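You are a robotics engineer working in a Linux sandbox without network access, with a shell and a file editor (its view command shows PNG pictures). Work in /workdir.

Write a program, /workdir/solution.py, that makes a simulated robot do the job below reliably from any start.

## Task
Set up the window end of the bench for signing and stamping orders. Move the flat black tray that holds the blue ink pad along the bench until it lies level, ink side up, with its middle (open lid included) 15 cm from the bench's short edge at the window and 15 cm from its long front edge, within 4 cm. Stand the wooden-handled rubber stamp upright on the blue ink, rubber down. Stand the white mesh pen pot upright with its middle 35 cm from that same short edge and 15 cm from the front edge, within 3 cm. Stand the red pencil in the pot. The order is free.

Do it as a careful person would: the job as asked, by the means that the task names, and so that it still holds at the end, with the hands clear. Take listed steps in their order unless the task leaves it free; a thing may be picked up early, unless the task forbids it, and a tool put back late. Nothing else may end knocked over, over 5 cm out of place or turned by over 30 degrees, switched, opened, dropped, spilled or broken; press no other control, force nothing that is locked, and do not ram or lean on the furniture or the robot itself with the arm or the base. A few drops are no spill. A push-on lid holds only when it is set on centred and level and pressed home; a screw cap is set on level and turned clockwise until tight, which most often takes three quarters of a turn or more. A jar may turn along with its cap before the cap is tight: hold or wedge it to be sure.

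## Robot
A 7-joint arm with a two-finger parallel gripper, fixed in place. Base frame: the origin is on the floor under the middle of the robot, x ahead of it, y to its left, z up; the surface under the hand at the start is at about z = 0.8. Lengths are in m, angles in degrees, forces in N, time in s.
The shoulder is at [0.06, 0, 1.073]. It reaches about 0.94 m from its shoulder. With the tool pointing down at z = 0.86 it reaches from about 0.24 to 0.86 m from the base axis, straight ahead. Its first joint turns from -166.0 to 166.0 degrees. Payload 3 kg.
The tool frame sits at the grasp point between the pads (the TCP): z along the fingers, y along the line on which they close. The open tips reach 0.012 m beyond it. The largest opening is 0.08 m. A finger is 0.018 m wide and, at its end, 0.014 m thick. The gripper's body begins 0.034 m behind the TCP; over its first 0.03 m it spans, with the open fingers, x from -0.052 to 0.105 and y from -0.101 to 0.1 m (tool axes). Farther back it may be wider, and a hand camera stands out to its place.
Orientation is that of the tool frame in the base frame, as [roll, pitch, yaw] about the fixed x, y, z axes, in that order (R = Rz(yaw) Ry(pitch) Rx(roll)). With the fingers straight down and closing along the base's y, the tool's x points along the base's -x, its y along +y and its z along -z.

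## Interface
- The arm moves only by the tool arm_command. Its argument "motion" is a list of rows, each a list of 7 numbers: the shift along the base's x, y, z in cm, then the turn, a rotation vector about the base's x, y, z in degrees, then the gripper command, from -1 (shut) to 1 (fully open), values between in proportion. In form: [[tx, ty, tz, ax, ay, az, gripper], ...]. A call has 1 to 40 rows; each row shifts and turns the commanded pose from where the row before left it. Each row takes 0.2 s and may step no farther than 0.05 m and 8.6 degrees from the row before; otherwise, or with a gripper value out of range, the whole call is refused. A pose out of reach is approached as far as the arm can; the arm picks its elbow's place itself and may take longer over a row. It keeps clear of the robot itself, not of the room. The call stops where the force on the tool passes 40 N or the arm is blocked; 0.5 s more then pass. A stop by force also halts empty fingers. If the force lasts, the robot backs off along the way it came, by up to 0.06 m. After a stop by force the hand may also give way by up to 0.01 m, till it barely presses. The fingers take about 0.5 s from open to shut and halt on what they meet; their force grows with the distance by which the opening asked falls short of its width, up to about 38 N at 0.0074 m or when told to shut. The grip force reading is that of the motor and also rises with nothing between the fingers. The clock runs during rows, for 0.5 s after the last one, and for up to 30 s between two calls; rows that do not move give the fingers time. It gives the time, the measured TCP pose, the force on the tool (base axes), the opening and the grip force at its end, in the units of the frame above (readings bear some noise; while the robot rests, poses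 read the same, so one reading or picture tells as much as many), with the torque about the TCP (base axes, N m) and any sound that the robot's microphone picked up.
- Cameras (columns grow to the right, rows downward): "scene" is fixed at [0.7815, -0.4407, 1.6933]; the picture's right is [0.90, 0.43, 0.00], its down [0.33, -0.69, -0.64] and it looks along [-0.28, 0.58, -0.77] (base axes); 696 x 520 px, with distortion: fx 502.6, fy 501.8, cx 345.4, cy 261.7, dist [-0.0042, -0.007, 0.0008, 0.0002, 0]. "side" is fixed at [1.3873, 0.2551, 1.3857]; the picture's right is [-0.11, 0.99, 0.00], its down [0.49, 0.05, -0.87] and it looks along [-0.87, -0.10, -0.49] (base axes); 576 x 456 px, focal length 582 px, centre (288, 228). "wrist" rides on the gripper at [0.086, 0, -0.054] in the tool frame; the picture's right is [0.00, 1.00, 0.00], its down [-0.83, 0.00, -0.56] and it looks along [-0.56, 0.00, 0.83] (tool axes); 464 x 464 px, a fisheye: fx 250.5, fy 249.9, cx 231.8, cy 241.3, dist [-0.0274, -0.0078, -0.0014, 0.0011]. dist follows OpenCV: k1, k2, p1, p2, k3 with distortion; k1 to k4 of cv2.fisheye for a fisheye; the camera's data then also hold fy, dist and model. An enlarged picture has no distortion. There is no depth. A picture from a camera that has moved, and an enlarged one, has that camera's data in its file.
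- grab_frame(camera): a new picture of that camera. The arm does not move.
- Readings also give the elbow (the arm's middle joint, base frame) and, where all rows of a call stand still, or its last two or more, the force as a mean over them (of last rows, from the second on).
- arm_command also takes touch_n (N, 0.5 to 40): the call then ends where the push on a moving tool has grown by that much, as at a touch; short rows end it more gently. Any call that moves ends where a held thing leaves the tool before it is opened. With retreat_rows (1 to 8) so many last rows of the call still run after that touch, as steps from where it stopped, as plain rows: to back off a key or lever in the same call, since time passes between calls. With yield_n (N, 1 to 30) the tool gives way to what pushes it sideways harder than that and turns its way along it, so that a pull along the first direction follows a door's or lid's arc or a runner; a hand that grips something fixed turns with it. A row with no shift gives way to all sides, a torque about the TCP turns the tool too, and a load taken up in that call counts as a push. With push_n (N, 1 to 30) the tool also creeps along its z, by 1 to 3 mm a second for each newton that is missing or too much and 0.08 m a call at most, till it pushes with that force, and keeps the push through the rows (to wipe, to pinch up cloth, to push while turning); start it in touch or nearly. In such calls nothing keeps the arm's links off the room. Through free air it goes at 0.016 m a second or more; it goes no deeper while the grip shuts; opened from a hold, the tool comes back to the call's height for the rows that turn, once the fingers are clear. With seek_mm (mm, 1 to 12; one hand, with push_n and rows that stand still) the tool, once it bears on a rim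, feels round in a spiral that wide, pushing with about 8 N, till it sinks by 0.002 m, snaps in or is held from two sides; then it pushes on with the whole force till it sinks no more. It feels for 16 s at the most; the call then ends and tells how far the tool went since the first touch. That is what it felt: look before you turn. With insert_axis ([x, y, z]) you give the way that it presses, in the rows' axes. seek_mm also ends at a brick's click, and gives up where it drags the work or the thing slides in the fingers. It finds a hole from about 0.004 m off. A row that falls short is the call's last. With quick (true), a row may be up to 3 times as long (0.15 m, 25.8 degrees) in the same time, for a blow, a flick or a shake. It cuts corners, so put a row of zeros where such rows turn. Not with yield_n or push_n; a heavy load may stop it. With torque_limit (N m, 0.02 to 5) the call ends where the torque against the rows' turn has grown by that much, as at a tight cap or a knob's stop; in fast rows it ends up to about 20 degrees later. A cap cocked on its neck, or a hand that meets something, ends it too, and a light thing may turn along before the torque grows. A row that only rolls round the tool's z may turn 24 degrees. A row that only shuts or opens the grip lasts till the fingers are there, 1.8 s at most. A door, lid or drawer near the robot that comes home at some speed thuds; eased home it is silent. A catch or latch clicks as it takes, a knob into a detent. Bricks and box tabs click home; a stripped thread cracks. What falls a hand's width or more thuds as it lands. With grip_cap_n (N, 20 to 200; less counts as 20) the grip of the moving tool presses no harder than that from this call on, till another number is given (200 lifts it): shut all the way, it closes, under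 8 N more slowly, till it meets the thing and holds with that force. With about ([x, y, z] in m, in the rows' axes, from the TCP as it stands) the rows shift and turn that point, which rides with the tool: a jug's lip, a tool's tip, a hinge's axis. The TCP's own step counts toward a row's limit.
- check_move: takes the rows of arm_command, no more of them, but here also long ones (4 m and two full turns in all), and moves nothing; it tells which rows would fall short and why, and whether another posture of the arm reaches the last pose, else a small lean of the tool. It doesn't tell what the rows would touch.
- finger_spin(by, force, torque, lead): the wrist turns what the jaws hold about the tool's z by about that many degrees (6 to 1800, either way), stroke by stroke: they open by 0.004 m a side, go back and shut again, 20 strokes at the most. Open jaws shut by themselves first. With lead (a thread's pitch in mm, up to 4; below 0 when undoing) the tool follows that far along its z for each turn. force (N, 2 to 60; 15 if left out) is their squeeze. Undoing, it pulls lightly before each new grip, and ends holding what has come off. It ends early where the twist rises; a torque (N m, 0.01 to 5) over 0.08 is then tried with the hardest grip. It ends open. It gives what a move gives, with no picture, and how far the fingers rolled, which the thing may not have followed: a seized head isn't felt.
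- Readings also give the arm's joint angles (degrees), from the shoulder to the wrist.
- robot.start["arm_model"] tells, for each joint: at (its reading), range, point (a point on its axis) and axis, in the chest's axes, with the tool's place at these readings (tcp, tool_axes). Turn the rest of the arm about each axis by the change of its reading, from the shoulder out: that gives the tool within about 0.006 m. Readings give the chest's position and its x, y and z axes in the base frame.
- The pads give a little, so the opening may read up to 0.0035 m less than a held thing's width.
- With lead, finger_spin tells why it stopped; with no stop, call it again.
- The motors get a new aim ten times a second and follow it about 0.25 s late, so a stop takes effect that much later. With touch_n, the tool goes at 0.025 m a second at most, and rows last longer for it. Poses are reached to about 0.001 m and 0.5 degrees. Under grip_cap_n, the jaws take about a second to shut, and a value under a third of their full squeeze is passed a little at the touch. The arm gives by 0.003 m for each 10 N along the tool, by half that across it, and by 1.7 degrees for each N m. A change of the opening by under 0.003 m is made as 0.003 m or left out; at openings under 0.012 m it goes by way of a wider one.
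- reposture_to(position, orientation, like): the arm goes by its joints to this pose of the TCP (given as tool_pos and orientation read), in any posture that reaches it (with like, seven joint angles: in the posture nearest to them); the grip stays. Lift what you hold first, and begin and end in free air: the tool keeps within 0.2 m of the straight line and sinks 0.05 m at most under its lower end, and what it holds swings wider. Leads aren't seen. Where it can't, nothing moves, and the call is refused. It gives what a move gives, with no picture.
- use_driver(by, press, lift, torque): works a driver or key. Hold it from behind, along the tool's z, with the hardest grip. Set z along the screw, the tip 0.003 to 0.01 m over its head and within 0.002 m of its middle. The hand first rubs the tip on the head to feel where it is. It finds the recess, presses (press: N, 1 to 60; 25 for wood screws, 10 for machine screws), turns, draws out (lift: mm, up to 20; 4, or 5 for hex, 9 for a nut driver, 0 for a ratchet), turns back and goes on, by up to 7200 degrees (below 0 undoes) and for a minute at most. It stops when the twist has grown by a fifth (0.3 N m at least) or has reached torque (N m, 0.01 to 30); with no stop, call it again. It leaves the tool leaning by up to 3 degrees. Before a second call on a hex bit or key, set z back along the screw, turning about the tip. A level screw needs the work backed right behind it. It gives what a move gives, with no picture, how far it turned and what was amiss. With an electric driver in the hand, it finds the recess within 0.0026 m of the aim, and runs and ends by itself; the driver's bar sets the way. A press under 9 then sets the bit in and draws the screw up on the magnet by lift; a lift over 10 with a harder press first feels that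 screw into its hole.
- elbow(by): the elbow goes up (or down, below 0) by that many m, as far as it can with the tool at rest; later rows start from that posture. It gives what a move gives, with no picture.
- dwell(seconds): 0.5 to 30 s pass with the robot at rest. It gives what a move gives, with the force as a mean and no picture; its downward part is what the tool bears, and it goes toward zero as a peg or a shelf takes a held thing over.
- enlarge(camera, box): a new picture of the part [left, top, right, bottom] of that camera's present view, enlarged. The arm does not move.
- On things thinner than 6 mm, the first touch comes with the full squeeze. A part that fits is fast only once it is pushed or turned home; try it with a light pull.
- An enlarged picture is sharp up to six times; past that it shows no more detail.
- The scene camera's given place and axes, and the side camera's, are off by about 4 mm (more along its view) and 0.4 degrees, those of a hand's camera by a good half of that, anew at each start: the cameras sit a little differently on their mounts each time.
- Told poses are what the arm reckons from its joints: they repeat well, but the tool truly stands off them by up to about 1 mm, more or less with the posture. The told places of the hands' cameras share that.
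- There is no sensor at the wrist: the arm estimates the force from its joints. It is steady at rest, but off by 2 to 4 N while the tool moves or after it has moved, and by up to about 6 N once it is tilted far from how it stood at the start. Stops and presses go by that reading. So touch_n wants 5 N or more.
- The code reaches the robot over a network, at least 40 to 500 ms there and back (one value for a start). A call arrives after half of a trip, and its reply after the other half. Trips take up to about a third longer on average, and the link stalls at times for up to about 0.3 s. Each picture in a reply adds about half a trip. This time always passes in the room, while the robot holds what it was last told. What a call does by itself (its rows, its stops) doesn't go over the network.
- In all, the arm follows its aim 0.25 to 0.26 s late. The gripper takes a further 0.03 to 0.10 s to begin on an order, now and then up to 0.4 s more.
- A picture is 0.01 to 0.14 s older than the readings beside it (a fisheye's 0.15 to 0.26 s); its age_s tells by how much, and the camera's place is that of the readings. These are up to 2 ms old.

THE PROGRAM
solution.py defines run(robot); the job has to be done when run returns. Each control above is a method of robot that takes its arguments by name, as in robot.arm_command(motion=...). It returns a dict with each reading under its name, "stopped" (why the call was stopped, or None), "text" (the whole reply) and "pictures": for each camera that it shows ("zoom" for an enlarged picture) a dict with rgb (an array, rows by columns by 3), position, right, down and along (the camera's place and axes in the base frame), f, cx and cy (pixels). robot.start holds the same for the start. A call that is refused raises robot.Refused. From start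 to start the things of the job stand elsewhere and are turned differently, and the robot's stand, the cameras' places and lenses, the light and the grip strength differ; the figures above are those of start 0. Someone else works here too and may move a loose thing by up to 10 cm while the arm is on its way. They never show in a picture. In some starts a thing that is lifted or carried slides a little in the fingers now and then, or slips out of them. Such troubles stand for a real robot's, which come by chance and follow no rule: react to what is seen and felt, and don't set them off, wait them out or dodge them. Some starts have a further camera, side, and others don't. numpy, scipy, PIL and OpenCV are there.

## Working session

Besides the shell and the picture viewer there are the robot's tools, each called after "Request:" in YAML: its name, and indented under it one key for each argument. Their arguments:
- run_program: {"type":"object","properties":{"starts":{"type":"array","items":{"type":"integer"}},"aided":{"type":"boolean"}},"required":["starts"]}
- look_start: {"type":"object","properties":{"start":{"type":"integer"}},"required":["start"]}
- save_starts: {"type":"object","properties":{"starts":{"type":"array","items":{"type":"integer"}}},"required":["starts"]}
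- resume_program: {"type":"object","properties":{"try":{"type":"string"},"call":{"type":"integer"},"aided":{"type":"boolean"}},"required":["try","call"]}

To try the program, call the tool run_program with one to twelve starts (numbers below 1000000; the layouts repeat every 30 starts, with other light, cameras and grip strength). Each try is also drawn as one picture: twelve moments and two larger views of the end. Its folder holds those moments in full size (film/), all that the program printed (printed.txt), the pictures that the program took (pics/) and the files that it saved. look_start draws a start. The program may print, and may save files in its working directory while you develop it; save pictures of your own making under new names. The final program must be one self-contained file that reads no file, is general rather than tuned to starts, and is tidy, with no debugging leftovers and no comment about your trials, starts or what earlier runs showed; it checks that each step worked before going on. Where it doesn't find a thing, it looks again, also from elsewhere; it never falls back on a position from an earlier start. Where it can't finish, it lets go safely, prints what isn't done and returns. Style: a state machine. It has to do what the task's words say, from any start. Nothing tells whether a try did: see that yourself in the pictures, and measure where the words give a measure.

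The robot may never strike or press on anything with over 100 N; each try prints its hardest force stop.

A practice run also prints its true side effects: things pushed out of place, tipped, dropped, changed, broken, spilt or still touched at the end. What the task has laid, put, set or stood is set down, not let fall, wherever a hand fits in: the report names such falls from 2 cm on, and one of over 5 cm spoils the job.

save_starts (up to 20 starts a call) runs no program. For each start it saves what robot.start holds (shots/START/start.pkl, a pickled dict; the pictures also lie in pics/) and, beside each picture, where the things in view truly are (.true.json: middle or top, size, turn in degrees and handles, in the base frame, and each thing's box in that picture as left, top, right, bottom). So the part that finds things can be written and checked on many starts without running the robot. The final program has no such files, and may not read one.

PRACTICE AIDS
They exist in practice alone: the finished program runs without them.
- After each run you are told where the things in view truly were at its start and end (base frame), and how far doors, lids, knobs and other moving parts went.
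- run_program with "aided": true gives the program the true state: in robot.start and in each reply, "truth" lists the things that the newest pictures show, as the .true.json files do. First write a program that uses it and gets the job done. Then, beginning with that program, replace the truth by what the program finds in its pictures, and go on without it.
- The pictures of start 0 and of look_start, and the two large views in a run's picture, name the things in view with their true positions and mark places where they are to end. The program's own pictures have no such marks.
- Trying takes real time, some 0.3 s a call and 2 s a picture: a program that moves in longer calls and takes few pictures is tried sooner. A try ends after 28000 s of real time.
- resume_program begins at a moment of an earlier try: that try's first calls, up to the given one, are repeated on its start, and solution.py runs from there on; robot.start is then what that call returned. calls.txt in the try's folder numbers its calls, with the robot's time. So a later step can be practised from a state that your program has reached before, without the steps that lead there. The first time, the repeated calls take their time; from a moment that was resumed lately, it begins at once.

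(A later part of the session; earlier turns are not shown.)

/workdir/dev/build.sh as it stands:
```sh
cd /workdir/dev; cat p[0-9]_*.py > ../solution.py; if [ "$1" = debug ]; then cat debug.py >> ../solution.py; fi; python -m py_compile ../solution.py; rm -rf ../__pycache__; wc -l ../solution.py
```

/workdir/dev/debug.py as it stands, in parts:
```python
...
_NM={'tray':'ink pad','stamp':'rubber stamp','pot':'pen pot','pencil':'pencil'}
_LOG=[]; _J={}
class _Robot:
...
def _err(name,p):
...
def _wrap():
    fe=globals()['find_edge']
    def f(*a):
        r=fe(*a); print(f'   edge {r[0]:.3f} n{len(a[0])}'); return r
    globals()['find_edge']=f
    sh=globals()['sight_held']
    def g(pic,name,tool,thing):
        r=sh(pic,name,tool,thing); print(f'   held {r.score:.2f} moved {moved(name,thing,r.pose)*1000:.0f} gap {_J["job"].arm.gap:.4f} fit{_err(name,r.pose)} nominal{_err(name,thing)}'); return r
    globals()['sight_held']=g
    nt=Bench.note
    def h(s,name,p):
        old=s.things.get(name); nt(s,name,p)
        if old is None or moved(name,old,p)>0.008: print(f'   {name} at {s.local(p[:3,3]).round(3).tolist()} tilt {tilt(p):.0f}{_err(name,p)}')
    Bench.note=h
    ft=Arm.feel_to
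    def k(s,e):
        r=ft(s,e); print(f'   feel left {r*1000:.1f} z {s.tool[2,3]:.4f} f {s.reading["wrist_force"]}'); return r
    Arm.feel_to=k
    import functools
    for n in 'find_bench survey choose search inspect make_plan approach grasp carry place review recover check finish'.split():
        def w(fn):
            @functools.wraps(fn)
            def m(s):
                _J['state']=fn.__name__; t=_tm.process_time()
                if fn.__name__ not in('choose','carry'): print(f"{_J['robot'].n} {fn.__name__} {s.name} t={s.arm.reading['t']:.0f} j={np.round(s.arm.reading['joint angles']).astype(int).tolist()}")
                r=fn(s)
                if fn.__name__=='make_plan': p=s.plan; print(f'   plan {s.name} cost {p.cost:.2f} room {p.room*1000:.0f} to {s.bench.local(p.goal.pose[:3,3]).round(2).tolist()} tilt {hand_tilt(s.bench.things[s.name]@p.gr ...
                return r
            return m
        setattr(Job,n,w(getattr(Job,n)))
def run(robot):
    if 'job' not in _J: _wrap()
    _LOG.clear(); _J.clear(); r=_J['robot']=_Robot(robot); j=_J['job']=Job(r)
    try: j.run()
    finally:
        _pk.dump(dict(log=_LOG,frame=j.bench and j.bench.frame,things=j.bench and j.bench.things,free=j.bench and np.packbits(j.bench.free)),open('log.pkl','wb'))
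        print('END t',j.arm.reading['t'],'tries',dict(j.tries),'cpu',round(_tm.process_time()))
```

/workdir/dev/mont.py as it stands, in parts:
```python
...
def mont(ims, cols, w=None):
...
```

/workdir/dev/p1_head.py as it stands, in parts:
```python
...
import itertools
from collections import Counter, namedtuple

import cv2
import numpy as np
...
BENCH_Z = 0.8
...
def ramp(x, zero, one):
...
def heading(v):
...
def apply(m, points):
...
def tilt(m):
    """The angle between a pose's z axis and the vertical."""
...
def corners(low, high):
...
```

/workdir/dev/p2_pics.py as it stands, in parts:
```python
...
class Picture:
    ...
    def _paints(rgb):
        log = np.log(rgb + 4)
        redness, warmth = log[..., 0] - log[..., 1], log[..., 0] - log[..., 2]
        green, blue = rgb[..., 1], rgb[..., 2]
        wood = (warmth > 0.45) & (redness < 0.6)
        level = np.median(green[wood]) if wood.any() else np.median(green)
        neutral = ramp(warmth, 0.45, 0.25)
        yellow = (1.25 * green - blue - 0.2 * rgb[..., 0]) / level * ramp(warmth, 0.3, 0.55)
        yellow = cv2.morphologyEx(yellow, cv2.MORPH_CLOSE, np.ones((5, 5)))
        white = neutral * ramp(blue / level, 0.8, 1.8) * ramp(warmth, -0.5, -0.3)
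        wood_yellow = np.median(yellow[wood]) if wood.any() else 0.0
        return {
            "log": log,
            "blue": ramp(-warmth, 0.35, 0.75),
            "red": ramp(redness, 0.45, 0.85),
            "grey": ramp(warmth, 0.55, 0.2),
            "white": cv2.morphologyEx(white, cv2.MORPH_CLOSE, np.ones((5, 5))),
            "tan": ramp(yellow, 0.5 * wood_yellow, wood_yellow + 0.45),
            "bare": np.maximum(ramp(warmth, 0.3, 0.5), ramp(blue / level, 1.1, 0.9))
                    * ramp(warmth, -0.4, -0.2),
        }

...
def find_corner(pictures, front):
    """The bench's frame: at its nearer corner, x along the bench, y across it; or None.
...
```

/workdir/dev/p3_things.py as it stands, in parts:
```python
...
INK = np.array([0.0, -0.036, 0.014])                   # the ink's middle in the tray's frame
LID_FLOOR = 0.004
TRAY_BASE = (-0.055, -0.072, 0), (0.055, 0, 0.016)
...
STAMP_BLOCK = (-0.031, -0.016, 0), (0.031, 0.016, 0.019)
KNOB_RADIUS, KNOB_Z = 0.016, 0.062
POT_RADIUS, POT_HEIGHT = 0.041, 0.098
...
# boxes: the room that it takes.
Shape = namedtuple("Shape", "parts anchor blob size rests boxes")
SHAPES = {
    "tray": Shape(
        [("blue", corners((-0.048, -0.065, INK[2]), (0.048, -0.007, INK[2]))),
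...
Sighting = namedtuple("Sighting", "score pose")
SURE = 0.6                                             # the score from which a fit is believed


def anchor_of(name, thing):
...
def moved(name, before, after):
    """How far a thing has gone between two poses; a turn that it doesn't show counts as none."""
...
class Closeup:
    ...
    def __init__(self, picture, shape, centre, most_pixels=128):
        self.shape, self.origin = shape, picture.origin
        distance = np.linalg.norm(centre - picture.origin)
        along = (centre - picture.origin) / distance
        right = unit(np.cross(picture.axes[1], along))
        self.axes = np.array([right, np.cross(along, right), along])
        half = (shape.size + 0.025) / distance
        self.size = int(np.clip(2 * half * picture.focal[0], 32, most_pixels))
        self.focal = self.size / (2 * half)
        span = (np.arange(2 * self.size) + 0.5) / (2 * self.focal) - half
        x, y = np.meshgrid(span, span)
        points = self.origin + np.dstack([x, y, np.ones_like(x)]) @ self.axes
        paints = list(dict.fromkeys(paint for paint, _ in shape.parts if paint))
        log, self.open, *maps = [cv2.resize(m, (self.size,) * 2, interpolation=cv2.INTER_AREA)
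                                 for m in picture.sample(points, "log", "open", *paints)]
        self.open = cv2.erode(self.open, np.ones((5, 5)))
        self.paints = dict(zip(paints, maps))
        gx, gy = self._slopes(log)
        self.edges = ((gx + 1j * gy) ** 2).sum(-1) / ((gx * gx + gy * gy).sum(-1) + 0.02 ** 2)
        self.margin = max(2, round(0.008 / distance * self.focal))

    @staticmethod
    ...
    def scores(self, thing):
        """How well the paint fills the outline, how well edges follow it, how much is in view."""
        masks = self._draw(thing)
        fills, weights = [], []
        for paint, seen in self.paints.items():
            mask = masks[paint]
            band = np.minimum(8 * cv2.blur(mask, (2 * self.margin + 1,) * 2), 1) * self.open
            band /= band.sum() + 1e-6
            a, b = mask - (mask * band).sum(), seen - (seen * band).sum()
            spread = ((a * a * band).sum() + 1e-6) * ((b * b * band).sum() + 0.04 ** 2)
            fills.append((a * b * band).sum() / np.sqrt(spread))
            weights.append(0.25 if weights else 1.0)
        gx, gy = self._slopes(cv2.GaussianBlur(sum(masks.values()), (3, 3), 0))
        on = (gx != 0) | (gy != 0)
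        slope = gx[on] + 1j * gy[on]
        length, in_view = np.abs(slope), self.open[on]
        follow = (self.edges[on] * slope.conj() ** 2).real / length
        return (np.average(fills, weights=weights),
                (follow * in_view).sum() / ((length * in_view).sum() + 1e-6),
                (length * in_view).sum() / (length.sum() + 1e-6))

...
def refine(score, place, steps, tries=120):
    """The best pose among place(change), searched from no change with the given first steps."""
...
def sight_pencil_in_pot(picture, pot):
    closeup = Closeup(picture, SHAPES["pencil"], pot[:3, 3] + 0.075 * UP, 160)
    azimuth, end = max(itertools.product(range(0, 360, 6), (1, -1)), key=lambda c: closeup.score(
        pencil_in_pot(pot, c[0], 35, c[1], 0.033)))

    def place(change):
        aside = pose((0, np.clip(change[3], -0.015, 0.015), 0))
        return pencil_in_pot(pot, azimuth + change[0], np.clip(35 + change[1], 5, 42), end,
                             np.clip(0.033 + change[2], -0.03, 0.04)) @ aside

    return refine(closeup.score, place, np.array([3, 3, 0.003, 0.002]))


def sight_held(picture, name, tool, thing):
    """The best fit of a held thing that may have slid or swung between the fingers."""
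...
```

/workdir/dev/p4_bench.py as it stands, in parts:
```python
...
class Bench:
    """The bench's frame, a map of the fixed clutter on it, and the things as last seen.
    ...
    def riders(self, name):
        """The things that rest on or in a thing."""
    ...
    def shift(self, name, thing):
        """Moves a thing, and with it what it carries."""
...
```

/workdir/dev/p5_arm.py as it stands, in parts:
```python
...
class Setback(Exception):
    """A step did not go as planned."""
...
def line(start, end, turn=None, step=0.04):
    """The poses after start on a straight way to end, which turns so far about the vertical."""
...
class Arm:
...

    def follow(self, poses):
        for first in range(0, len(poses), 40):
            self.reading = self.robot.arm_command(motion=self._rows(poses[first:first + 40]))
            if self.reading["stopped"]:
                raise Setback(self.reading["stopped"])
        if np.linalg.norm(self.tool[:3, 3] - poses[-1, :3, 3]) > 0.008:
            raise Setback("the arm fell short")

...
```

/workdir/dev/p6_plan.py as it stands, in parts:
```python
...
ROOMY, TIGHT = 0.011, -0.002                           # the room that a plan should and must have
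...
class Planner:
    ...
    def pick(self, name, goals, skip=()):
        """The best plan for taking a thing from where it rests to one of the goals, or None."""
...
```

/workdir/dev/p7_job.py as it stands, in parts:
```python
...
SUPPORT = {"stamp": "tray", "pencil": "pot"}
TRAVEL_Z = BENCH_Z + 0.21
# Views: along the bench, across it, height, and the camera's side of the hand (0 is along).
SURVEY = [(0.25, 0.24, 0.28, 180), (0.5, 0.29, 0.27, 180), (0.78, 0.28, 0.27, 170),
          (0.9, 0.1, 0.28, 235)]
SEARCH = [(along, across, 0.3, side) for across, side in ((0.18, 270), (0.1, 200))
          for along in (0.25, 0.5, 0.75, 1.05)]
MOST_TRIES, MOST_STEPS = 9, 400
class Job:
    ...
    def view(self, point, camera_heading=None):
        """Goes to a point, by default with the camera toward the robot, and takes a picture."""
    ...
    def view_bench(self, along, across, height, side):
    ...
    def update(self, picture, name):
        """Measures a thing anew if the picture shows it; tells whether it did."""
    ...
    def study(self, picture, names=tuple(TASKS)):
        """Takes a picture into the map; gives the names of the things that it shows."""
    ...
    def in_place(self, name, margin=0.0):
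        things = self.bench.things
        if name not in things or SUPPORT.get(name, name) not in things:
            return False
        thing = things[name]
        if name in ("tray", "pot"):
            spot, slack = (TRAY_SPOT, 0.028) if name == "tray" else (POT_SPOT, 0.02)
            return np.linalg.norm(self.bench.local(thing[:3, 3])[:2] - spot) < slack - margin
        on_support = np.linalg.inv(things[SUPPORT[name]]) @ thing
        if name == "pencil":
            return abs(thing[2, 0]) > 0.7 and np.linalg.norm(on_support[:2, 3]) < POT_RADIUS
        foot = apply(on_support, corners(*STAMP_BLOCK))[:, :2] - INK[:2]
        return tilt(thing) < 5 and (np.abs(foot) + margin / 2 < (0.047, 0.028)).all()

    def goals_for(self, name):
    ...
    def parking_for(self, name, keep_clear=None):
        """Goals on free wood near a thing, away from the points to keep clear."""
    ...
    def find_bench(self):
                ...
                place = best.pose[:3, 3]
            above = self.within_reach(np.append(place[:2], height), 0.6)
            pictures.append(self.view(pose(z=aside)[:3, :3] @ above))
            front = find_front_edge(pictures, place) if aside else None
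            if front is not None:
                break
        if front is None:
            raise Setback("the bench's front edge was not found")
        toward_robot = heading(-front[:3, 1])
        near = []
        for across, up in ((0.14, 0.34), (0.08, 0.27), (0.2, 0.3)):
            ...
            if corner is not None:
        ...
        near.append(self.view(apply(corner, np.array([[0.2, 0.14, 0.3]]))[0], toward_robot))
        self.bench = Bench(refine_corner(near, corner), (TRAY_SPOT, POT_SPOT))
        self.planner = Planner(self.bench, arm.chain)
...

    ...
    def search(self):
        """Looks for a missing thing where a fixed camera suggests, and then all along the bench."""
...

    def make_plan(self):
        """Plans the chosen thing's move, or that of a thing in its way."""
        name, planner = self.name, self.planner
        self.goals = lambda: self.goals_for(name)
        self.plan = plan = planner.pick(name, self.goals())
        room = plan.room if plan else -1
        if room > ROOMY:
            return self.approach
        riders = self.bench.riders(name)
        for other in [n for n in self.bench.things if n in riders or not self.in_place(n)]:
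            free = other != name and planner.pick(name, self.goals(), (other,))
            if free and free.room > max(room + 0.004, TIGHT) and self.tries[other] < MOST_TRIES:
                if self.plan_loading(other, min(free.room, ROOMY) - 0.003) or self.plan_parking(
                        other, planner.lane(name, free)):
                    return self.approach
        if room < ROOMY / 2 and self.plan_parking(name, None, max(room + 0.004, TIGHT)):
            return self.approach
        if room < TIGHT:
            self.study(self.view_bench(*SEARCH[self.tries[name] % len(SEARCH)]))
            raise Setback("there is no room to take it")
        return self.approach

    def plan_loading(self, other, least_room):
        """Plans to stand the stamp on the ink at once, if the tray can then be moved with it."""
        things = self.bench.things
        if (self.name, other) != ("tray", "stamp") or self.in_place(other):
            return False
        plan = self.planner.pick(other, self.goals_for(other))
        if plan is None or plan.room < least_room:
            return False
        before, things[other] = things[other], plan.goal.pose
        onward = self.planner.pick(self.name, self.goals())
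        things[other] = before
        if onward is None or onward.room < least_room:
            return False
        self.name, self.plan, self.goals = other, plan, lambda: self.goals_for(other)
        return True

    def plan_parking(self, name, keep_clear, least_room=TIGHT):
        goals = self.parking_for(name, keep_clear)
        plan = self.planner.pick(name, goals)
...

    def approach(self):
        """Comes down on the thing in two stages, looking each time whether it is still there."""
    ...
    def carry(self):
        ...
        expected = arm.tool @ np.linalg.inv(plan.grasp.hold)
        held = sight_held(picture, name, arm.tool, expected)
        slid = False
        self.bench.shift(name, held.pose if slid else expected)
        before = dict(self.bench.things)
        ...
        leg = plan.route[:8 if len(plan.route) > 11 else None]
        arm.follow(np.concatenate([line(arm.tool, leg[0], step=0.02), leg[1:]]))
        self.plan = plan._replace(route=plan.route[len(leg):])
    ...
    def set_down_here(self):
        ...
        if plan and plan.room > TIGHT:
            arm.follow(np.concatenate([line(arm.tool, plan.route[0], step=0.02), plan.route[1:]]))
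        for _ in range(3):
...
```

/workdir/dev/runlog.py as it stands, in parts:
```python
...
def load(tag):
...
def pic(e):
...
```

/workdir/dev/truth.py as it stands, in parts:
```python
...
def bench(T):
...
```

View /workdir/m1.png

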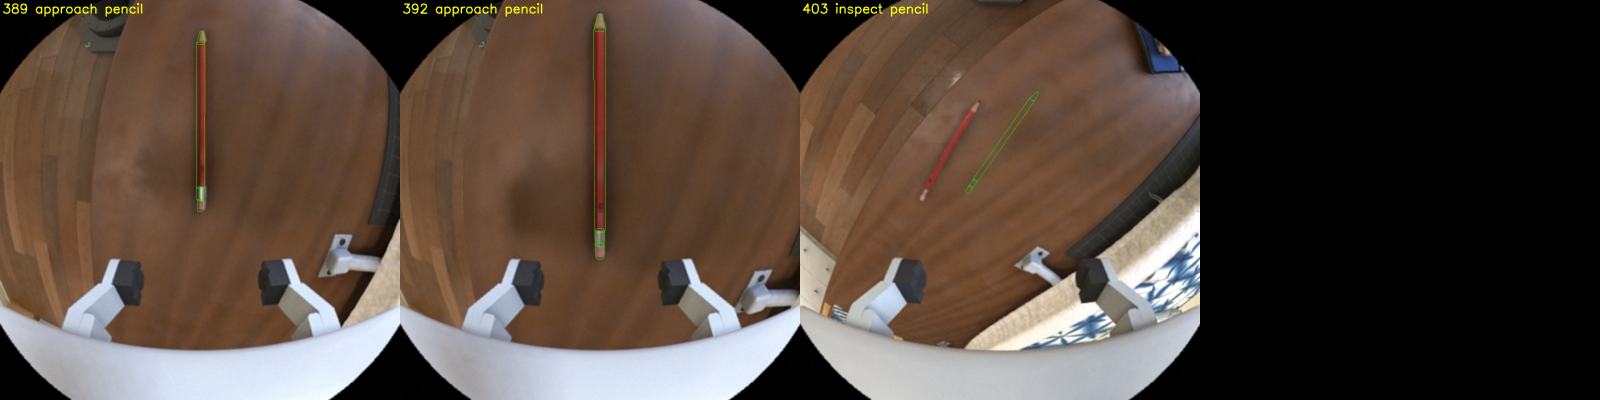

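```bash
cd /workdir/dev; cat > ed.py <<'E'
def sub(f,a,b):
    s=open(f).read(); assert s.count(a)==1,(f,a,s.count(a)); open(f,'w').write(s.replace(a,b))
def between(f,a,b,new):
    s=open(f).read(); i=s.index(a); j=s.index(b,i) if b else len(s); open(f,'w').write(s[:i]+new+s[j:])
E
python - <<'E'
from ed import *
sub('p3_things.py','''        self.paints = dict(zip(paints, maps))
''','''        self.paints = dict(zip(paints, maps))
        # Wood in front of the ink may be the stamp, so it does not speak against the tray.
        self.counted = {paint: self.open * (self.paints["grey"] if paint == "blue" else 1)
                        for paint in paints}
''')
sub('p3_things.py',''' * 2), 1) * self.open
''',''' * 2), 1)
            band *= self.counted[paint]
''')
sub('p3_things.py','''    return refine(closeup.score, place, np.array([3, 3, 0.003, 0.002]))''','''    found = refine(closeup.score, place, np.array([3, 3, 0.003, 0.002]))
    return found._replace(score=found.score / THROUGH_MESH)''')
sub('p3_things.py','''is believed
''','''is believed
THROUGH_MESH = 0.72                                    # the share of its score left to a thing in the pot
''')
sub('p5_arm.py','''    def follow(self, poses):
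''','''    def follow(self, poses, step=0.04):
        poses = np.concatenate([line(a, b, step=step) for a, b in zip([self.tool, *poses], poses)])
''')
sub('p7_job.py','''        arm.follow(np.concatenate([line(arm.tool, leg[0], step=0.02), leg[1:]]))''','''        arm.follow(leg, CARRY_STEP)''')
sub('p7_job.py','''            arm.follow(np.concatenate([line(arm.tool, plan.route[0], step=0.02), plan.route[1:]]))''','''            arm.follow(plan.route, CARRY_STEP)''')
sub('p7_job.py','''TRAVEL_Z = BENCH_Z + 0.21
''','''TRAVEL_Z = BENCH_Z + 0.21
CARRY_STEP = 0.028
''')
sub('p7_job.py','''        foot = apply(on_support, corners(*STAMP_BLOCK))[:, :2] - INK[:2]
        return tilt(thing) < 5 and (np.abs(foot) + margin / 2 < (0.047, 0.028)).all()''','''        rubber = apply(on_support, corners(*STAMP_RUBBER))[:, :2] - INK[:2]
        return tilt(thing) < 5 and (np.abs(rubber) + margin < INK_HALF).all()''')
sub('p3_things.py','''LID_FLOOR =''','''INK_HALF = np.array([0.048, 0.029])
LID_FLOOR =''')
sub('p3_things.py','''KNOB_RADIUS, KNOB_Z''','''STAMP_RUBBER = (-0.028, -0.013, 0), (0.028, 0.013, 0)
KNOB_RADIUS, KNOB_Z''')
between('p7_job.py','''        toward_robot = heading(-front[:3, 1])''','''        self.bench = Bench(''','''        away = -np.sign((place - front[:3, 3]) @ front[:3, 0])
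        near, corner = [], None
        for along, across, up in CORNER_VIEWS:
            point = apply(front, np.array([[away * along, across, up]]))[0]
            near.append(self.view(point, heading(-front[:3, 1])))
            corner = find_corner(near, front) if len(near) > 2 else None
            if corner is not None:
                break
        if corner is None:
            raise Setback("the bench's corner was not found")
''')
sub('p7_job.py','''SURVEY = [''','''# Views for the corner are reckoned from the front edge abreast of the robot, away from the things.
CORNER_VIEWS = [(0.04, 0.08, 0.36), (0.14, 0.06, 0.3), (0.11, 0.15, 0.33), (0.18, 0.04, 0.38),
                (0, 0.04, 0.26), (-0.15, 0.08, 0.36), (-0.25, 0.06, 0.3)]
SURVEY = [''')
between('p7_job.py','    def make_plan(self):','    def approach(self):','''    def make_plan(self):
        """Plans the chosen thing's move; where that is tight, another move that eases it."""
        name, things, planner = self.name, self.bench.things, self.planner
        direct = partial(self.goals_for, name)
        plan = planner.pick(name, direct())
        room = plan.room if plan else -1
        best = room, name, direct, plan
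        for mover, goals, skip in self.easing_moves(room) if room < ROOMY else ():
            first = planner.pick(mover, goals())
            if first and first.room > best[0] and self.tries[mover] < MOST_TRIES:
                before = dict(things)
                self.bench.shift(mover, first.goal.pose)
                onward = planner.pick(name, direct(), skip)
                things.update(before)
                if onward and min(first.room, onward.room) - 0.003 > best[0]:
                    best = min(first.room, onward.room) - 0.003, mover, goals, first
            if best[0] > ROOMY:
                break
        if best[0] < TIGHT:
            self.study(self.view_bench(*SEARCH[self.tries[name] % len(SEARCH)]))
            raise Setback("there is no room to take it")
        _, self.name, self.goals, self.plan = best
        return self.approach

    def easing_moves(self, room):
        """Moves that may make room: the thing to move, its goals, and what is left to move next."""
        name = self.name
        loose = [n for n in self.bench.things
                 if n != name and (n in self.bench.riders(name) or not self.in_place(n))]
        for count in range(1, len(loose) + 1):
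            for blockers in itertools.combinations(loose, count):
                free = self.planner.pick(name, self.goals_for(name), blockers)
                if free and free.room > room + 0.004:
                    room, (mover, *later) = free.room, blockers
                    if (name, mover) == ("tray", "stamp") and not self.in_place(mover):
                        yield mover, partial(self.goals_for, mover), later
                    lane = self.planner.lane(name, free)
                    yield mover, partial(list, self.parking_for(mover, lane)), later
        yield name, partial(list, self.parking_for(name)), ()

''')
sub('p1_head.py','''namedtuple
''','''namedtuple
from functools import partial
''')
sub('p7_job.py','''        held = sight_held(picture, name, arm.tool, expected)
        slid = False
        self.bench.shift(name, held.pose if slid else expected)''','''        slid = False
        self.bench.shift(name, expected)''')
sub('debug.py','''    sh=globals()['sight_held']
    def g(pic,name,tool,thing):
        r=sh(pic,name,tool,thing); print(f'   held {r.score:.2f} moved {moved(name,thing,r.pose)*1000:.0f} gap {_J["job"].arm.gap:.4f} fit{_err(name,r.pose)} nominal{_err(name,thing)}'); return r
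    globals()['sight_held']=g
''','''    sh=Bench.shift
    def g(s,name,p):
        sh(s,name,p)
        if _J['state']=='carry': print(f'   held gap {_J["job"].arm.gap:.4f} nominal{_err(name,p)}')
    Bench.shift=g
''')
sub('debug.py','''_LOG=[]; _J={}''','''_LOG=[]; _J={}; _print=print; _TXT=[]
def print(*a):
    t=' '.join(map(str,a)); _TXT.append(t)
    if t.startswith(('Done','Not done','END')): _print(t)''')
sub('debug.py','''round(_tm.process_time()))''','''round(_tm.process_time()))
        open('dbg.txt','w').write('\\n'.join(_TXT)+'\\n'); _TXT.clear()''')
E
sh build.sh debug; python t16.py | head -4; cat t12.py
```

```text
1562 ../solution.py
010_start1 65 approach 0.75 [0.67 0.79 1.  ] [-0.001 -0.003 -0.008]
010_start1 68 approach 0.69 [0.77 0.65 0.93] [-0.001 -0.004 -0.008]
010_start3 66 approach 0.64 [0.5  0.71 1.  ] [-0.001  0.001 -0.008]
010_start3 77 approach 0.65 [0.51 0.71 1.  ] [-0.001  0.    -0.008]
from t7 import *
class R: pass
for s,L,T in surveys():
    if s>=20 or s not in eval(sys.argv[1]): continue
    r=R(); r.start=L['start']; j=Job(r); b=j.bench=Bench(true_bench(T),(TRAY_SPOT,POT_SPOT)); j.planner=Planner(b,j.arm.chain)
    for v in L:
        if v!='start': b.carve(wrist(L[v]))
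    for n in NM: b.note(n,true_pose(T,n))
    out=f'{s:2d}'
    for it in range(8):
        todo=[n for n in TASKS if not j.in_place(n)]
        if not todo: break
        j.name=todo[0]; t0=time.time()
        j.view_bench=lambda *a: wrist(L['v1']); j.study=lambda *a: None
        try: j.make_plan()
        except Setback as e: out+=f' | {j.name} FAIL {j.plan and round(j.plan.room*1000)}'; break
        p=j.plan; out+=f' | {j.name[:3]} c{p.cost:.2f} r{p.room*1000:.0f} t{hand_tilt(b.things[j.name]@p.grasp.pick):.0f}/{hand_tilt(p.goal.pose@p.grasp.hold):.0f} {time.time()-t0:.0f}s'
        b.note(j.name,p.goal.pose)
        if not j.in_place(j.name): out+=f' P{b.local(p.goal.pose[:3,3])[:2].round(2)}'
    print(out,flush=True)Traceback (most recent call last):
  File "<stdin>", line 33, in <module>
  File "/workdir/dev/ed.py", line 2, in sub
    s=open(f).read(); assert s.count(a)==1,(f,a,s.count(a)); open(f,'w').write(s.replace(a,b))
                             ^^^^^^^^^^^^^
AssertionError: ('p3_things.py', 'KNOB_RADIUS, KNOB_Z', 2)
```

```bash
cd /workdir/dev; python - <<'E'
from ed import *
sub('p3_things.py','''KNOB_RADIUS, KNOB_Z = ''','''STAMP_RUBBER = (-0.028, -0.013, 0), (0.028, 0.013, 0)
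KNOB_RADIUS, KNOB_Z = ''')
between('p7_job.py','''        toward_robot = heading(-front[:3, 1])''','''        self.bench = Bench(''','''        away = -np.sign((place - front[:3, 3]) @ front[:3, 0])
        near, corner = [], None
        for along, across, up in CORNER_VIEWS:
            point = apply(front, np.array([[away * along, across, up]]))[0]
            near.append(self.view(point, heading(-front[:3, 1])))
            corner = find_corner(near, front) if len(near) > 2 else None
            if corner is not None:
                break
        if corner is None:
            raise Setback("the bench's corner was not found")
''')
sub('p7_job.py','''SURVEY = [''','''# Views for the corner are reckoned from the front edge abreast of the robot, away from the things.
CORNER_VIEWS = [(0.04, 0.08, 0.36), (0.14, 0.06, 0.3), (0.11, 0.15, 0.33), (0.18, 0.04, 0.38),
                (0, 0.04, 0.26), (-0.15, 0.08, 0.36), (-0.25, 0.06, 0.3)]
SURVEY = [''')
between('p7_job.py','    def make_plan(self):','    def approach(self):','''    def make_plan(self):
        """Plans the chosen thing's move; where that is tight, another move that eases it."""
        name, things, planner = self.name, self.bench.things, self.planner
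        direct = partial(self.goals_for, name)
        plan = planner.pick(name, direct())
        room = plan.room if plan else -1
        best = room, name, direct, plan
        for mover, goals, skip in self.easing_moves(room) if room < ROOMY else ():
            first = planner.pick(mover, goals())
            if first and first.room > best[0] and self.tries[mover] < MOST_TRIES:
                before = dict(things)
                self.bench.shift(mover, first.goal.pose)
                onward = planner.pick(name, direct(), skip)
                things.update(before)
                if onward and min(first.room, onward.room) - 0.003 > best[0]:
                    best = min(first.room, onward.room) - 0.003, mover, goals, first
            if best[0] > ROOMY:
                break
        if best[0] < TIGHT:
            self.study(self.view_bench(*SEARCH[self.tries[name] % len(SEARCH)]))
            raise Setback("there is no room to take it")
        _, self.name, self.goals, self.plan = best
        return self.approach

    def easing_moves(self, room):
        """Moves that may make room: the thing to move, its goals, and what is left to move next."""
        name = self.name
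        loose = [n for n in self.bench.things
                 if n != name and (n in self.bench.riders(name) or not self.in_place(n))]
        for count in range(1, len(loose) + 1):
            for blockers in itertools.combinations(loose, count):
                free = self.planner.pick(name, self.goals_for(name), blockers)
                if free and free.room > room + 0.004:
                    room, (mover, *later) = free.room, blockers
                    if (name, mover) == ("tray", "stamp") and not self.in_place(mover):
                        yield mover, partial(self.goals_for, mover), later
                    lane = self.planner.lane(name, free)
                    yield mover, partial(list, self.parking_for(mover, lane)), later
        yield name, partial(list, self.parking_for(name)), ()

''')
sub('p1_head.py','''import Counter, namedtuple
''','''import Counter, namedtuple
from functools import partial
''')
sub('p7_job.py','''        held = sight_held(picture, name, arm.tool, expected)
        slid = False
        self.bench.shift(name, held.pose if slid else expected)''','''        slid = False
        self.bench.shift(name, expected)''')
sub('debug.py','''    sh=globals()['sight_held']
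    def g(pic,name,tool,thing):
        r=sh(pic,name,tool,thing); print(f'   held {r.score:.2f} moved {moved(name,thing,r.pose)*1000:.0f} gap {_J["job"].arm.gap:.4f} fit{_err(name,r.pose)} nominal{_err(name,thing)}'); return r
    globals()['sight_held']=g
''','''    sh=Bench.shift
    def g(s,name,p):
        sh(s,name,p)
        if _J['state']=='carry': print(f'   held gap {_J["job"].arm.gap:.4f} nominal{_err(name,p)}')
    Bench.shift=g
''')
sub('debug.py','''_LOG=[]; _J={}''','''_LOG=[]; _J={}; _print=print; _TXT=[]
def print(*a):
    t=' '.join(map(str,a)); _TXT.append(t)
    if t.startswith(('Done','Not done','END')): _print(t)''')
sub('debug.py','''round(_tm.process_time()))''','''round(_tm.process_time()))
        open('dbg.txt','w').write('\\n'.join(_TXT)+'\\n'); _TXT.clear()''')
E
sh build.sh debug; cat > t18.py <<'E'
from runlog import *
ims=[]
for tag,n in (('010_start1',68),('010_start3',66)):
    D,L=load(tag); e=[e for e in L if e['n']==n][0]; P=pic(e)
    g=lambda k: np.uint8(255*P.maps[k])[...,None].repeat(3,2)
    ims+=[cv2.imread(e['file']),g('blue'),g('grey'),g('tan')]
cv2.imwrite('/workdir/m1.png',mont(ims,4,380))
E
python t18.py
```

```text
1565 ../solution.py
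```

View /workdir/m1.png

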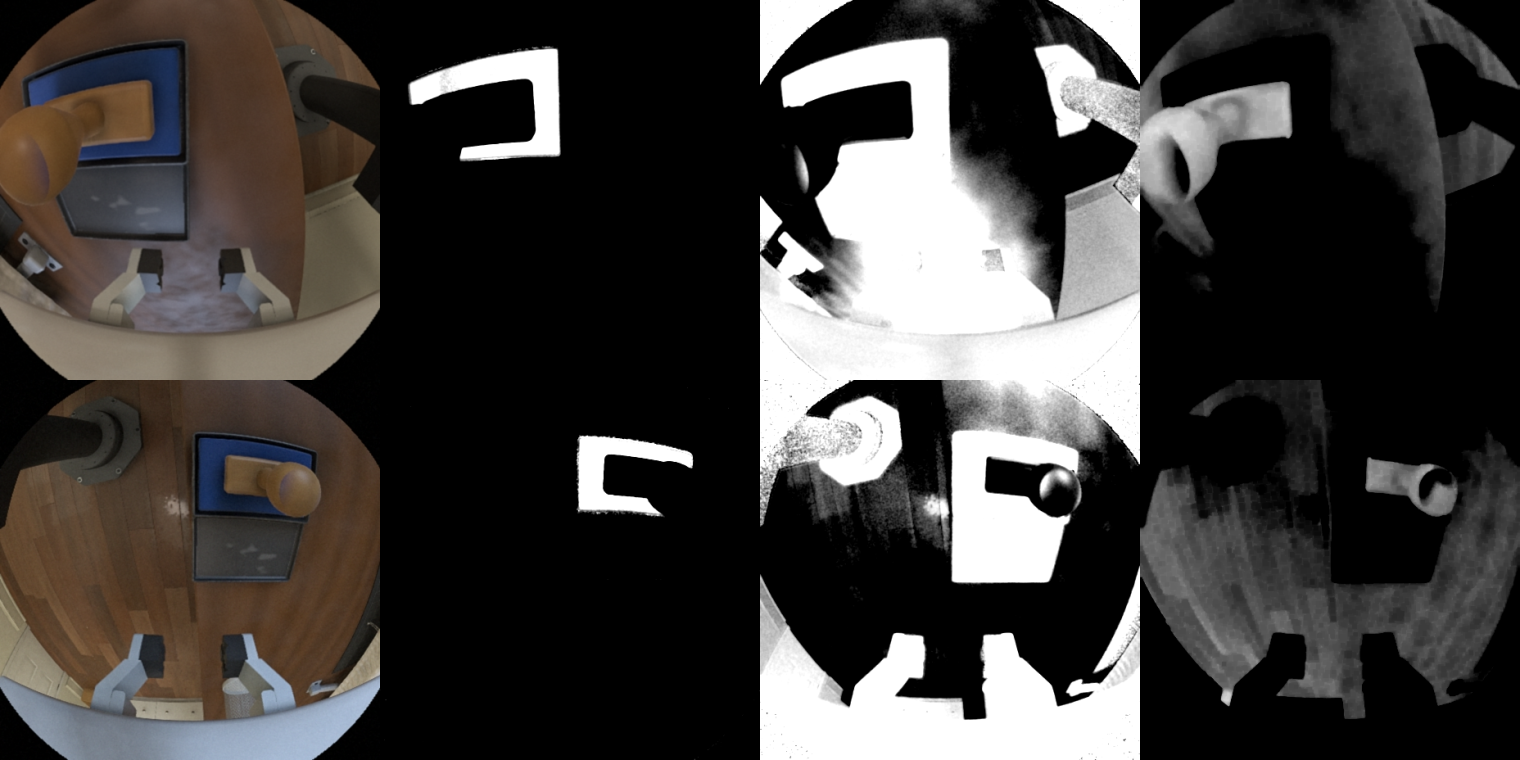

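```bash
cd /workdir/dev; python - <<'E'
from ed import *
sub('p2_pics.py','''ramp(-warmth, 0.35, 0.75),''','''ramp(-warmth, 0.35, 0.75) * ramp((blue - rgb[..., 0]) / level, 0.2, 0.45),''')
E
python t16.py | head -4; sh build.sh debug; cat > res.py <<'E'
import sys,glob,re,os
for run in sorted(glob.glob(f'/workdir/runs/{sys.argv[1]}_*'),key=lambda d:int(d.split('start')[1])):
    f=run+'/dbg.txt'
    if not os.path.exists(f): print(run,open(run+'/printed.txt').read()[-600:]); continue
    print('==',os.path.basename(run)); L=open(f).read().split('\n'); last=''
    for l in L:
        if re.match(r'\d+ \w+ ',l): last=l.split()[0]
        m=re.search(r'nominal err (\[.*\])',l)
        if re.match(r'[a-z_]+ \(',l) or 'sound' in l or (m and max(map(abs,eval(m.group(1))))>5) or (len(sys.argv)>2 and ('plan ' in l and 'make_' not in l or 'edge' in l)) or l.startswith(('Not','END')): print('  ',last,l.strip()[:130])
E
```

```text
010_start1 65 approach 0.76 [0.69 0.79 1.  ] [-0.001 -0.003 -0.008]
010_start1 68 approach 0.69 [0.77 0.65 0.93] [-0.001 -0.004 -0.008]
010_start3 66 approach 0.67 [0.59 0.72 1.  ] [-0.     0.001 -0.008]
010_start3 77 approach 0.67 [0.59 0.71 1.  ] [-0.     0.001 -0.008]
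1565 ../solution.py
```

Request:
run_program:
  starts: [0,1,3,4,6,7,8,10]
  aided: true

```text
start 0: the program ran to its end; ended at 325 s after 199 calls; force stops 0; side effects: none; picture: runs/011_start0/film.png
truly, at the start (base frame, m): ink pad middle [0.475, 0.217, 0.808], turned 157.0 degrees; bench left end top [0.29, 0.488, 0.8], turned -45.0 degrees; rubber stamp middle [0.362, 0.327, 0.839], turned 142.0 degrees; ink pad top [0.49, 0.25, 0.814], turned 157.0 degrees; pen pot middle [0.653, 0.19, 0.849], turned -35.0 degrees; pencil middle [0.787, -0.062, 0.804], turned 171.0 degrees; measuring jug middle [0.403, 0.757, 0.872], turned 155.0 degrees
truly, at the end (base frame, m): ink pad middle [0.224, 0.529, 0.808], turned 150.0 degrees; bench left end top [0.29, 0.488, 0.8], turned -45.0 degrees; rubber stamp middle [0.239, 0.561, 0.853], turned 149.0 degrees; ink pad top [0.242, 0.561, 0.814], turned 150.0 degrees; pen pot middle [0.368, 0.385, 0.849], turned -36.0 degrees; pencil middle [0.354, 0.393, 0.876], turned 142.0 degrees; measuring jug middle [0.403, 0.757, 0.872], turned 155.0 degrees; wooden clapper middle [0.552, 0.721, 0.822], turned 48.0 degrees
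truly, parts that move: water mist bottle trigger turns from 0 (shut) to 20 (open) degrees: -0 at the start, -0 to -0 on the way, -0 at the end
Done.
END t 323.9 tries {'stamp': 3, 'tray': 1, 'pot': 1, 'pencil': 1} cpu 22

start 1: the program ran to its end; ended at 232 s after 163 calls; force stops 0; side effects: none; picture: runs/011_start1/film.png
truly, at the start (base frame, m): ink pad middle [0.521, 0.267, 0.808], turned 23.0 degrees; bench left end top [0.29, 0.559, 0.8], turned -45.0 degrees; rubber stamp middle [0.37, 0.357, 0.839], turned -13.0 degrees; ink pad top [0.535, 0.233, 0.814], turned 23.0 degrees; pen pot middle [0.597, 0.095, 0.849], turned -77.0 degrees; pencil middle [0.727, -0.056, 0.804], turned 150.0 degrees
truly, at the end (base frame, m): ink pad middle [0.216, 0.596, 0.808], turned 90.0 degrees; bench left end top [0.29, 0.559, 0.8], turned -45.0 degrees; rubber stamp middle [0.25, 0.593, 0.853], turned 85.0 degrees; ink pad top [0.252, 0.595, 0.814], turned 90.0 degrees; pen pot middle [0.371, 0.45, 0.849], turned -79.0 degrees; pencil middle [0.356, 0.455, 0.876], turned 160.0 degrees; measuring jug middle [0.403, 0.827, 0.872], turned 155.0 degrees; wooden clapper middle [0.551, 0.792, 0.822], turned 48.0 degrees
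truly, parts that move: water mist bottle trigger turns from 0 (shut) to 20 (open) degrees: -0 at the start, -0 to -0 on the way, -0 at the end
Done.
END t 232.2 tries {'stamp': 1, 'tray': 1, 'pot': 1, 'pencil': 1} cpu 23

start 3: the program ran to its end; ended at 280 s after 186 calls; force stops 2, the hardest at 40 N; side effects: none; picture: runs/011_start3/film.png
truly, at the start (base frame, m): ink pad middle [0.503, 0.188, 0.808], turned -139.0 degrees; bench left end top [0.325, 0.523, 0.8], turned -45.0 degrees; rubber stamp middle [0.462, 0.33, 0.839], turned 57.0 degrees; ink pad top [0.479, 0.215, 0.814], turned -139.0 degrees; pen pot middle [0.754, -0.028, 0.849], turned 141.0 degrees; pencil middle [0.901, -0.052, 0.804], turned 125.0 degrees
truly, at the end (base frame, m): ink pad middle [0.254, 0.566, 0.808], turned -105.0 degrees; bench left end top [0.325, 0.523, 0.8], turned -45.0 degrees; rubber stamp middle [0.219, 0.575, 0.853], turned 72.0 degrees; ink pad top [0.219, 0.575, 0.814], turned -105.0 degrees; pen pot middle [0.404, 0.416, 0.849], turned 140.0 degrees; pencil middle [0.391, 0.426, 0.875], turned 141.0 degrees; measuring jug middle [0.438, 0.792, 0.872], turned 155.0 degrees; wooden clapper middle [0.587, 0.757, 0.822], turned 48.0 degrees
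truly, parts that move: water mist bottle trigger turns from 0 (shut) to 20 (open) degrees: -0 at the start, -0 to -0 on the way, -0 at the end
Done.
END t 280.0 tries {'stamp': 1, 'tray': 1, 'pot': 1, 'pencil': 2} cpu 17

start 4: the program ran to its end; ended at 338 s after 260 calls; force stops 0; side effects: none; picture: runs/011_start4/film.png
truly, at the start (base frame, m): ink pad middle [0.62, -0.248, 0.808], turned 165.0 degrees; bench left end top [0.6, 0.14, 0.8], turned -90.0 degrees; rubber stamp middle [0.805, 0.014, 0.839], turned -73.0 degrees; ink pad top [0.629, -0.213, 0.814], turned 165.0 degrees; pen pot middle [0.5, -0.564, 0.849], turned -27.0 degrees; pencil middle [0.54, -0.451, 0.804], turned -158.0 degrees
truly, at the end (base frame, m): ink pad middle [0.579, 0.217, 0.808], turned -150.0 degrees; bench left end top [0.6, 0.14, 0.8], turned -90.0 degrees; rubber stamp middle [0.559, 0.25, 0.853], turned -150.0 degrees; ink pad top [0.56, 0.248, 0.814], turned -150.0 degrees; pen pot middle [0.577, 0.016, 0.849], turned -28.0 degrees; pencil middle [0.573, 0.031, 0.875], turned -82.0 degrees; measuring jug middle [0.87, 0.25, 0.872], turned 110.0 degrees; wooden clapper middle [0.95, 0.12, 0.822], turned 3.0 degrees
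truly, parts that move: water mist bottle trigger turns from 0 (shut) to 20 (open) degrees: -0 at the start, -0 to -0 on the way, -0 at the end
Done.
END t 337.8 tries {'tray': 1, 'stamp': 2, 'pot': 2, 'pencil': 3} cpu 26

start 6: the program ran to its end; ended at 366 s after 273 calls; force stops 1, the hardest at 40 N; side effects: none; picture: runs/011_start6/film.png
truly, at the start (base frame, m): ink pad middle [0.503, 0.274, 0.808], turned 4.0 degrees; bench left end top [0.361, 0.488, 0.8], turned -45.0 degrees; rubber stamp middle [0.395, 0.467, 0.839], turned 41.0 degrees; ink pad top [0.506, 0.238, 0.814], turned 4.0 degrees; pen pot middle [0.689, 0.161, 0.849], turned 30.0 degrees; pencil middle [0.684, 0.01, 0.804], turned 122.0 degrees
truly, at the end (base frame, m): ink pad middle [0.295, 0.529, 0.808], turned 60.0 degrees; bench left end top [0.361, 0.488, 0.8], turned -45.0 degrees; rubber stamp middle [0.325, 0.511, 0.853], turned 55.0 degrees; ink pad top [0.326, 0.511, 0.814], turned 60.0 degrees; pen pot middle [0.437, 0.389, 0.849], turned 30.0 degrees; pencil middle [0.739, 0.248, 0.804], turned 123.0 degrees; measuring jug middle [0.474, 0.757, 0.872], turned 155.0 degrees; wooden clapper middle [0.622, 0.721, 0.822], turned 48.0 degrees
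truly, parts that move: water mist bottle trigger turns from 0 (shut) to 20 (open) degrees: -0 at the start, -0 to -0 on the way, -0 at the end
Not done: the pencil is not standing in the pot.
END t 365.6 tries {'stamp': 1, 'tray': 1, 'pot': 1, 'pencil': 9} cpu 36

start 7: the program ran to its end; ended at 221 s after 178 calls; force stops 0; side effects: none; picture: runs/011_start7/film.png
truly, at the start (base frame, m): ink pad middle [0.544, 0.305, 0.808], turned -22.0 degrees; bench left end top [0.36, 0.559, 0.8], turned -45.0 degrees; rubber stamp middle [0.542, 0.513, 0.839], turned -3.0 degrees; ink pad top [0.531, 0.272, 0.814], turned -22.0 degrees; pen pot middle [0.648, 0.17, 0.849], turned -51.0 degrees; pencil middle [0.82, 0.048, 0.804], turned 67.0 degrees
truly, at the end (base frame, m): ink pad middle [0.293, 0.597, 0.808], turned -75.0 degrees; bench left end top [0.36, 0.559, 0.8], turned -45.0 degrees; rubber stamp middle [0.256, 0.59, 0.853], turned 106.0 degrees; ink pad top [0.258, 0.588, 0.814], turned -75.0 degrees; pen pot middle [0.433, 0.455, 0.849], turned -51.0 degrees; pencil middle [0.598, 0.247, 0.804], turned -173.0 degrees; measuring jug middle [0.473, 0.828, 0.872], turned 155.0 degrees; wooden clapper middle [0.622, 0.792, 0.822], turned 48.0 degrees
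truly, parts that move: water mist bottle trigger turns from 0 (shut) to 20 (open) degrees: -0 at the start, -0 to -0 on the way, -0 at the end
Not done: the pencil is not standing in the pot.
END t 221.1 tries {'tray': 1, 'stamp': 1, 'pot': 1, 'pencil': 22} cpu 14

start 8: the program ran to its end; ended at 230 s after 173 calls; force stops 0; side effects: none; picture: runs/011_start8/film.png
truly, at the start (base frame, m): ink pad middle [0.439, 0.27, 0.808], turned 131.0 degrees; bench left end top [0.29, 0.559, 0.8], turned -45.0 degrees; rubber stamp middle [0.634, 0.306, 0.839], turned -169.0 degrees; ink pad top [0.466, 0.293, 0.814], turned 131.0 degrees; pen pot middle [0.801, 0.077, 0.849], turned 130.0 degrees; pencil middle [0.865, -0.008, 0.804], turned -127.0 degrees
truly, at the end (base frame, m): ink pad middle [0.222, 0.6, 0.808], turned 135.0 degrees; bench left end top [0.29, 0.559, 0.8], turned -45.0 degrees; rubber stamp middle [0.246, 0.626, 0.853], turned 135.0 degrees; ink pad top [0.247, 0.625, 0.814], turned 135.0 degrees; pen pot middle [0.357, 0.469, 0.849], turned 136.0 degrees; pencil middle [0.369, 0.459, 0.876], turned -40.0 degrees; measuring jug middle [0.403, 0.827, 0.872], turned 155.0 degrees; wooden clapper middle [0.552, 0.792, 0.822], turned 48.0 degrees
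truly, parts that move: water mist bottle trigger turns from 0 (shut) to 20 (open) degrees: -0 at the start, -0 to -0 on the way, -0 at the end
Done.
END t 229.4 tries {'tray': 1, 'stamp': 1, 'pot': 1, 'pencil': 1} cpu 14

start 10: the program ran to its end; ended at 349 s after 221 calls; force stops 0; side effects: none; picture: runs/011_start10/film.png
truly, at the start (base frame, m): ink pad middle [0.466, 0.187, 0.808], turned 80.0 degrees; bench left end top [0.29, 0.488, 0.8], turned -45.0 degrees; rubber stamp middle [0.496, 0.429, 0.839], turned 2.0 degrees; ink pad top [0.502, 0.181, 0.814], turned 80.0 degrees; pen pot middle [0.743, 0.088, 0.849], turned 137.0 degrees; pencil middle [0.69, -0.045, 0.804], turned -101.0 degrees
truly, at the end (base frame, m): ink pad middle [0.22, 0.528, 0.808], turned 75.0 degrees; bench left end top [0.29, 0.488, 0.8], turned -45.0 degrees; rubber stamp middle [0.257, 0.519, 0.853], turned 75.0 degrees; ink pad top [0.255, 0.519, 0.814], turned 75.0 degrees; pen pot middle [0.371, 0.379, 0.849], turned 134.0 degrees; pencil middle [0.361, 0.39, 0.875], turned -44.0 degrees; measuring jug middle [0.403, 0.757, 0.872], turned 155.0 degrees; wooden clapper middle [0.552, 0.721, 0.822], turned 48.0 degrees
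truly, parts that move: water mist bottle trigger turns from 0 (shut) to 20 (open) degrees: -0 at the start, -0 to -0 on the way, -0 at the end
Done.
END t 347.8 tries {'tray': 1, 'stamp': 2, 'pot': 3, 'pencil': 1} cpu 21
```

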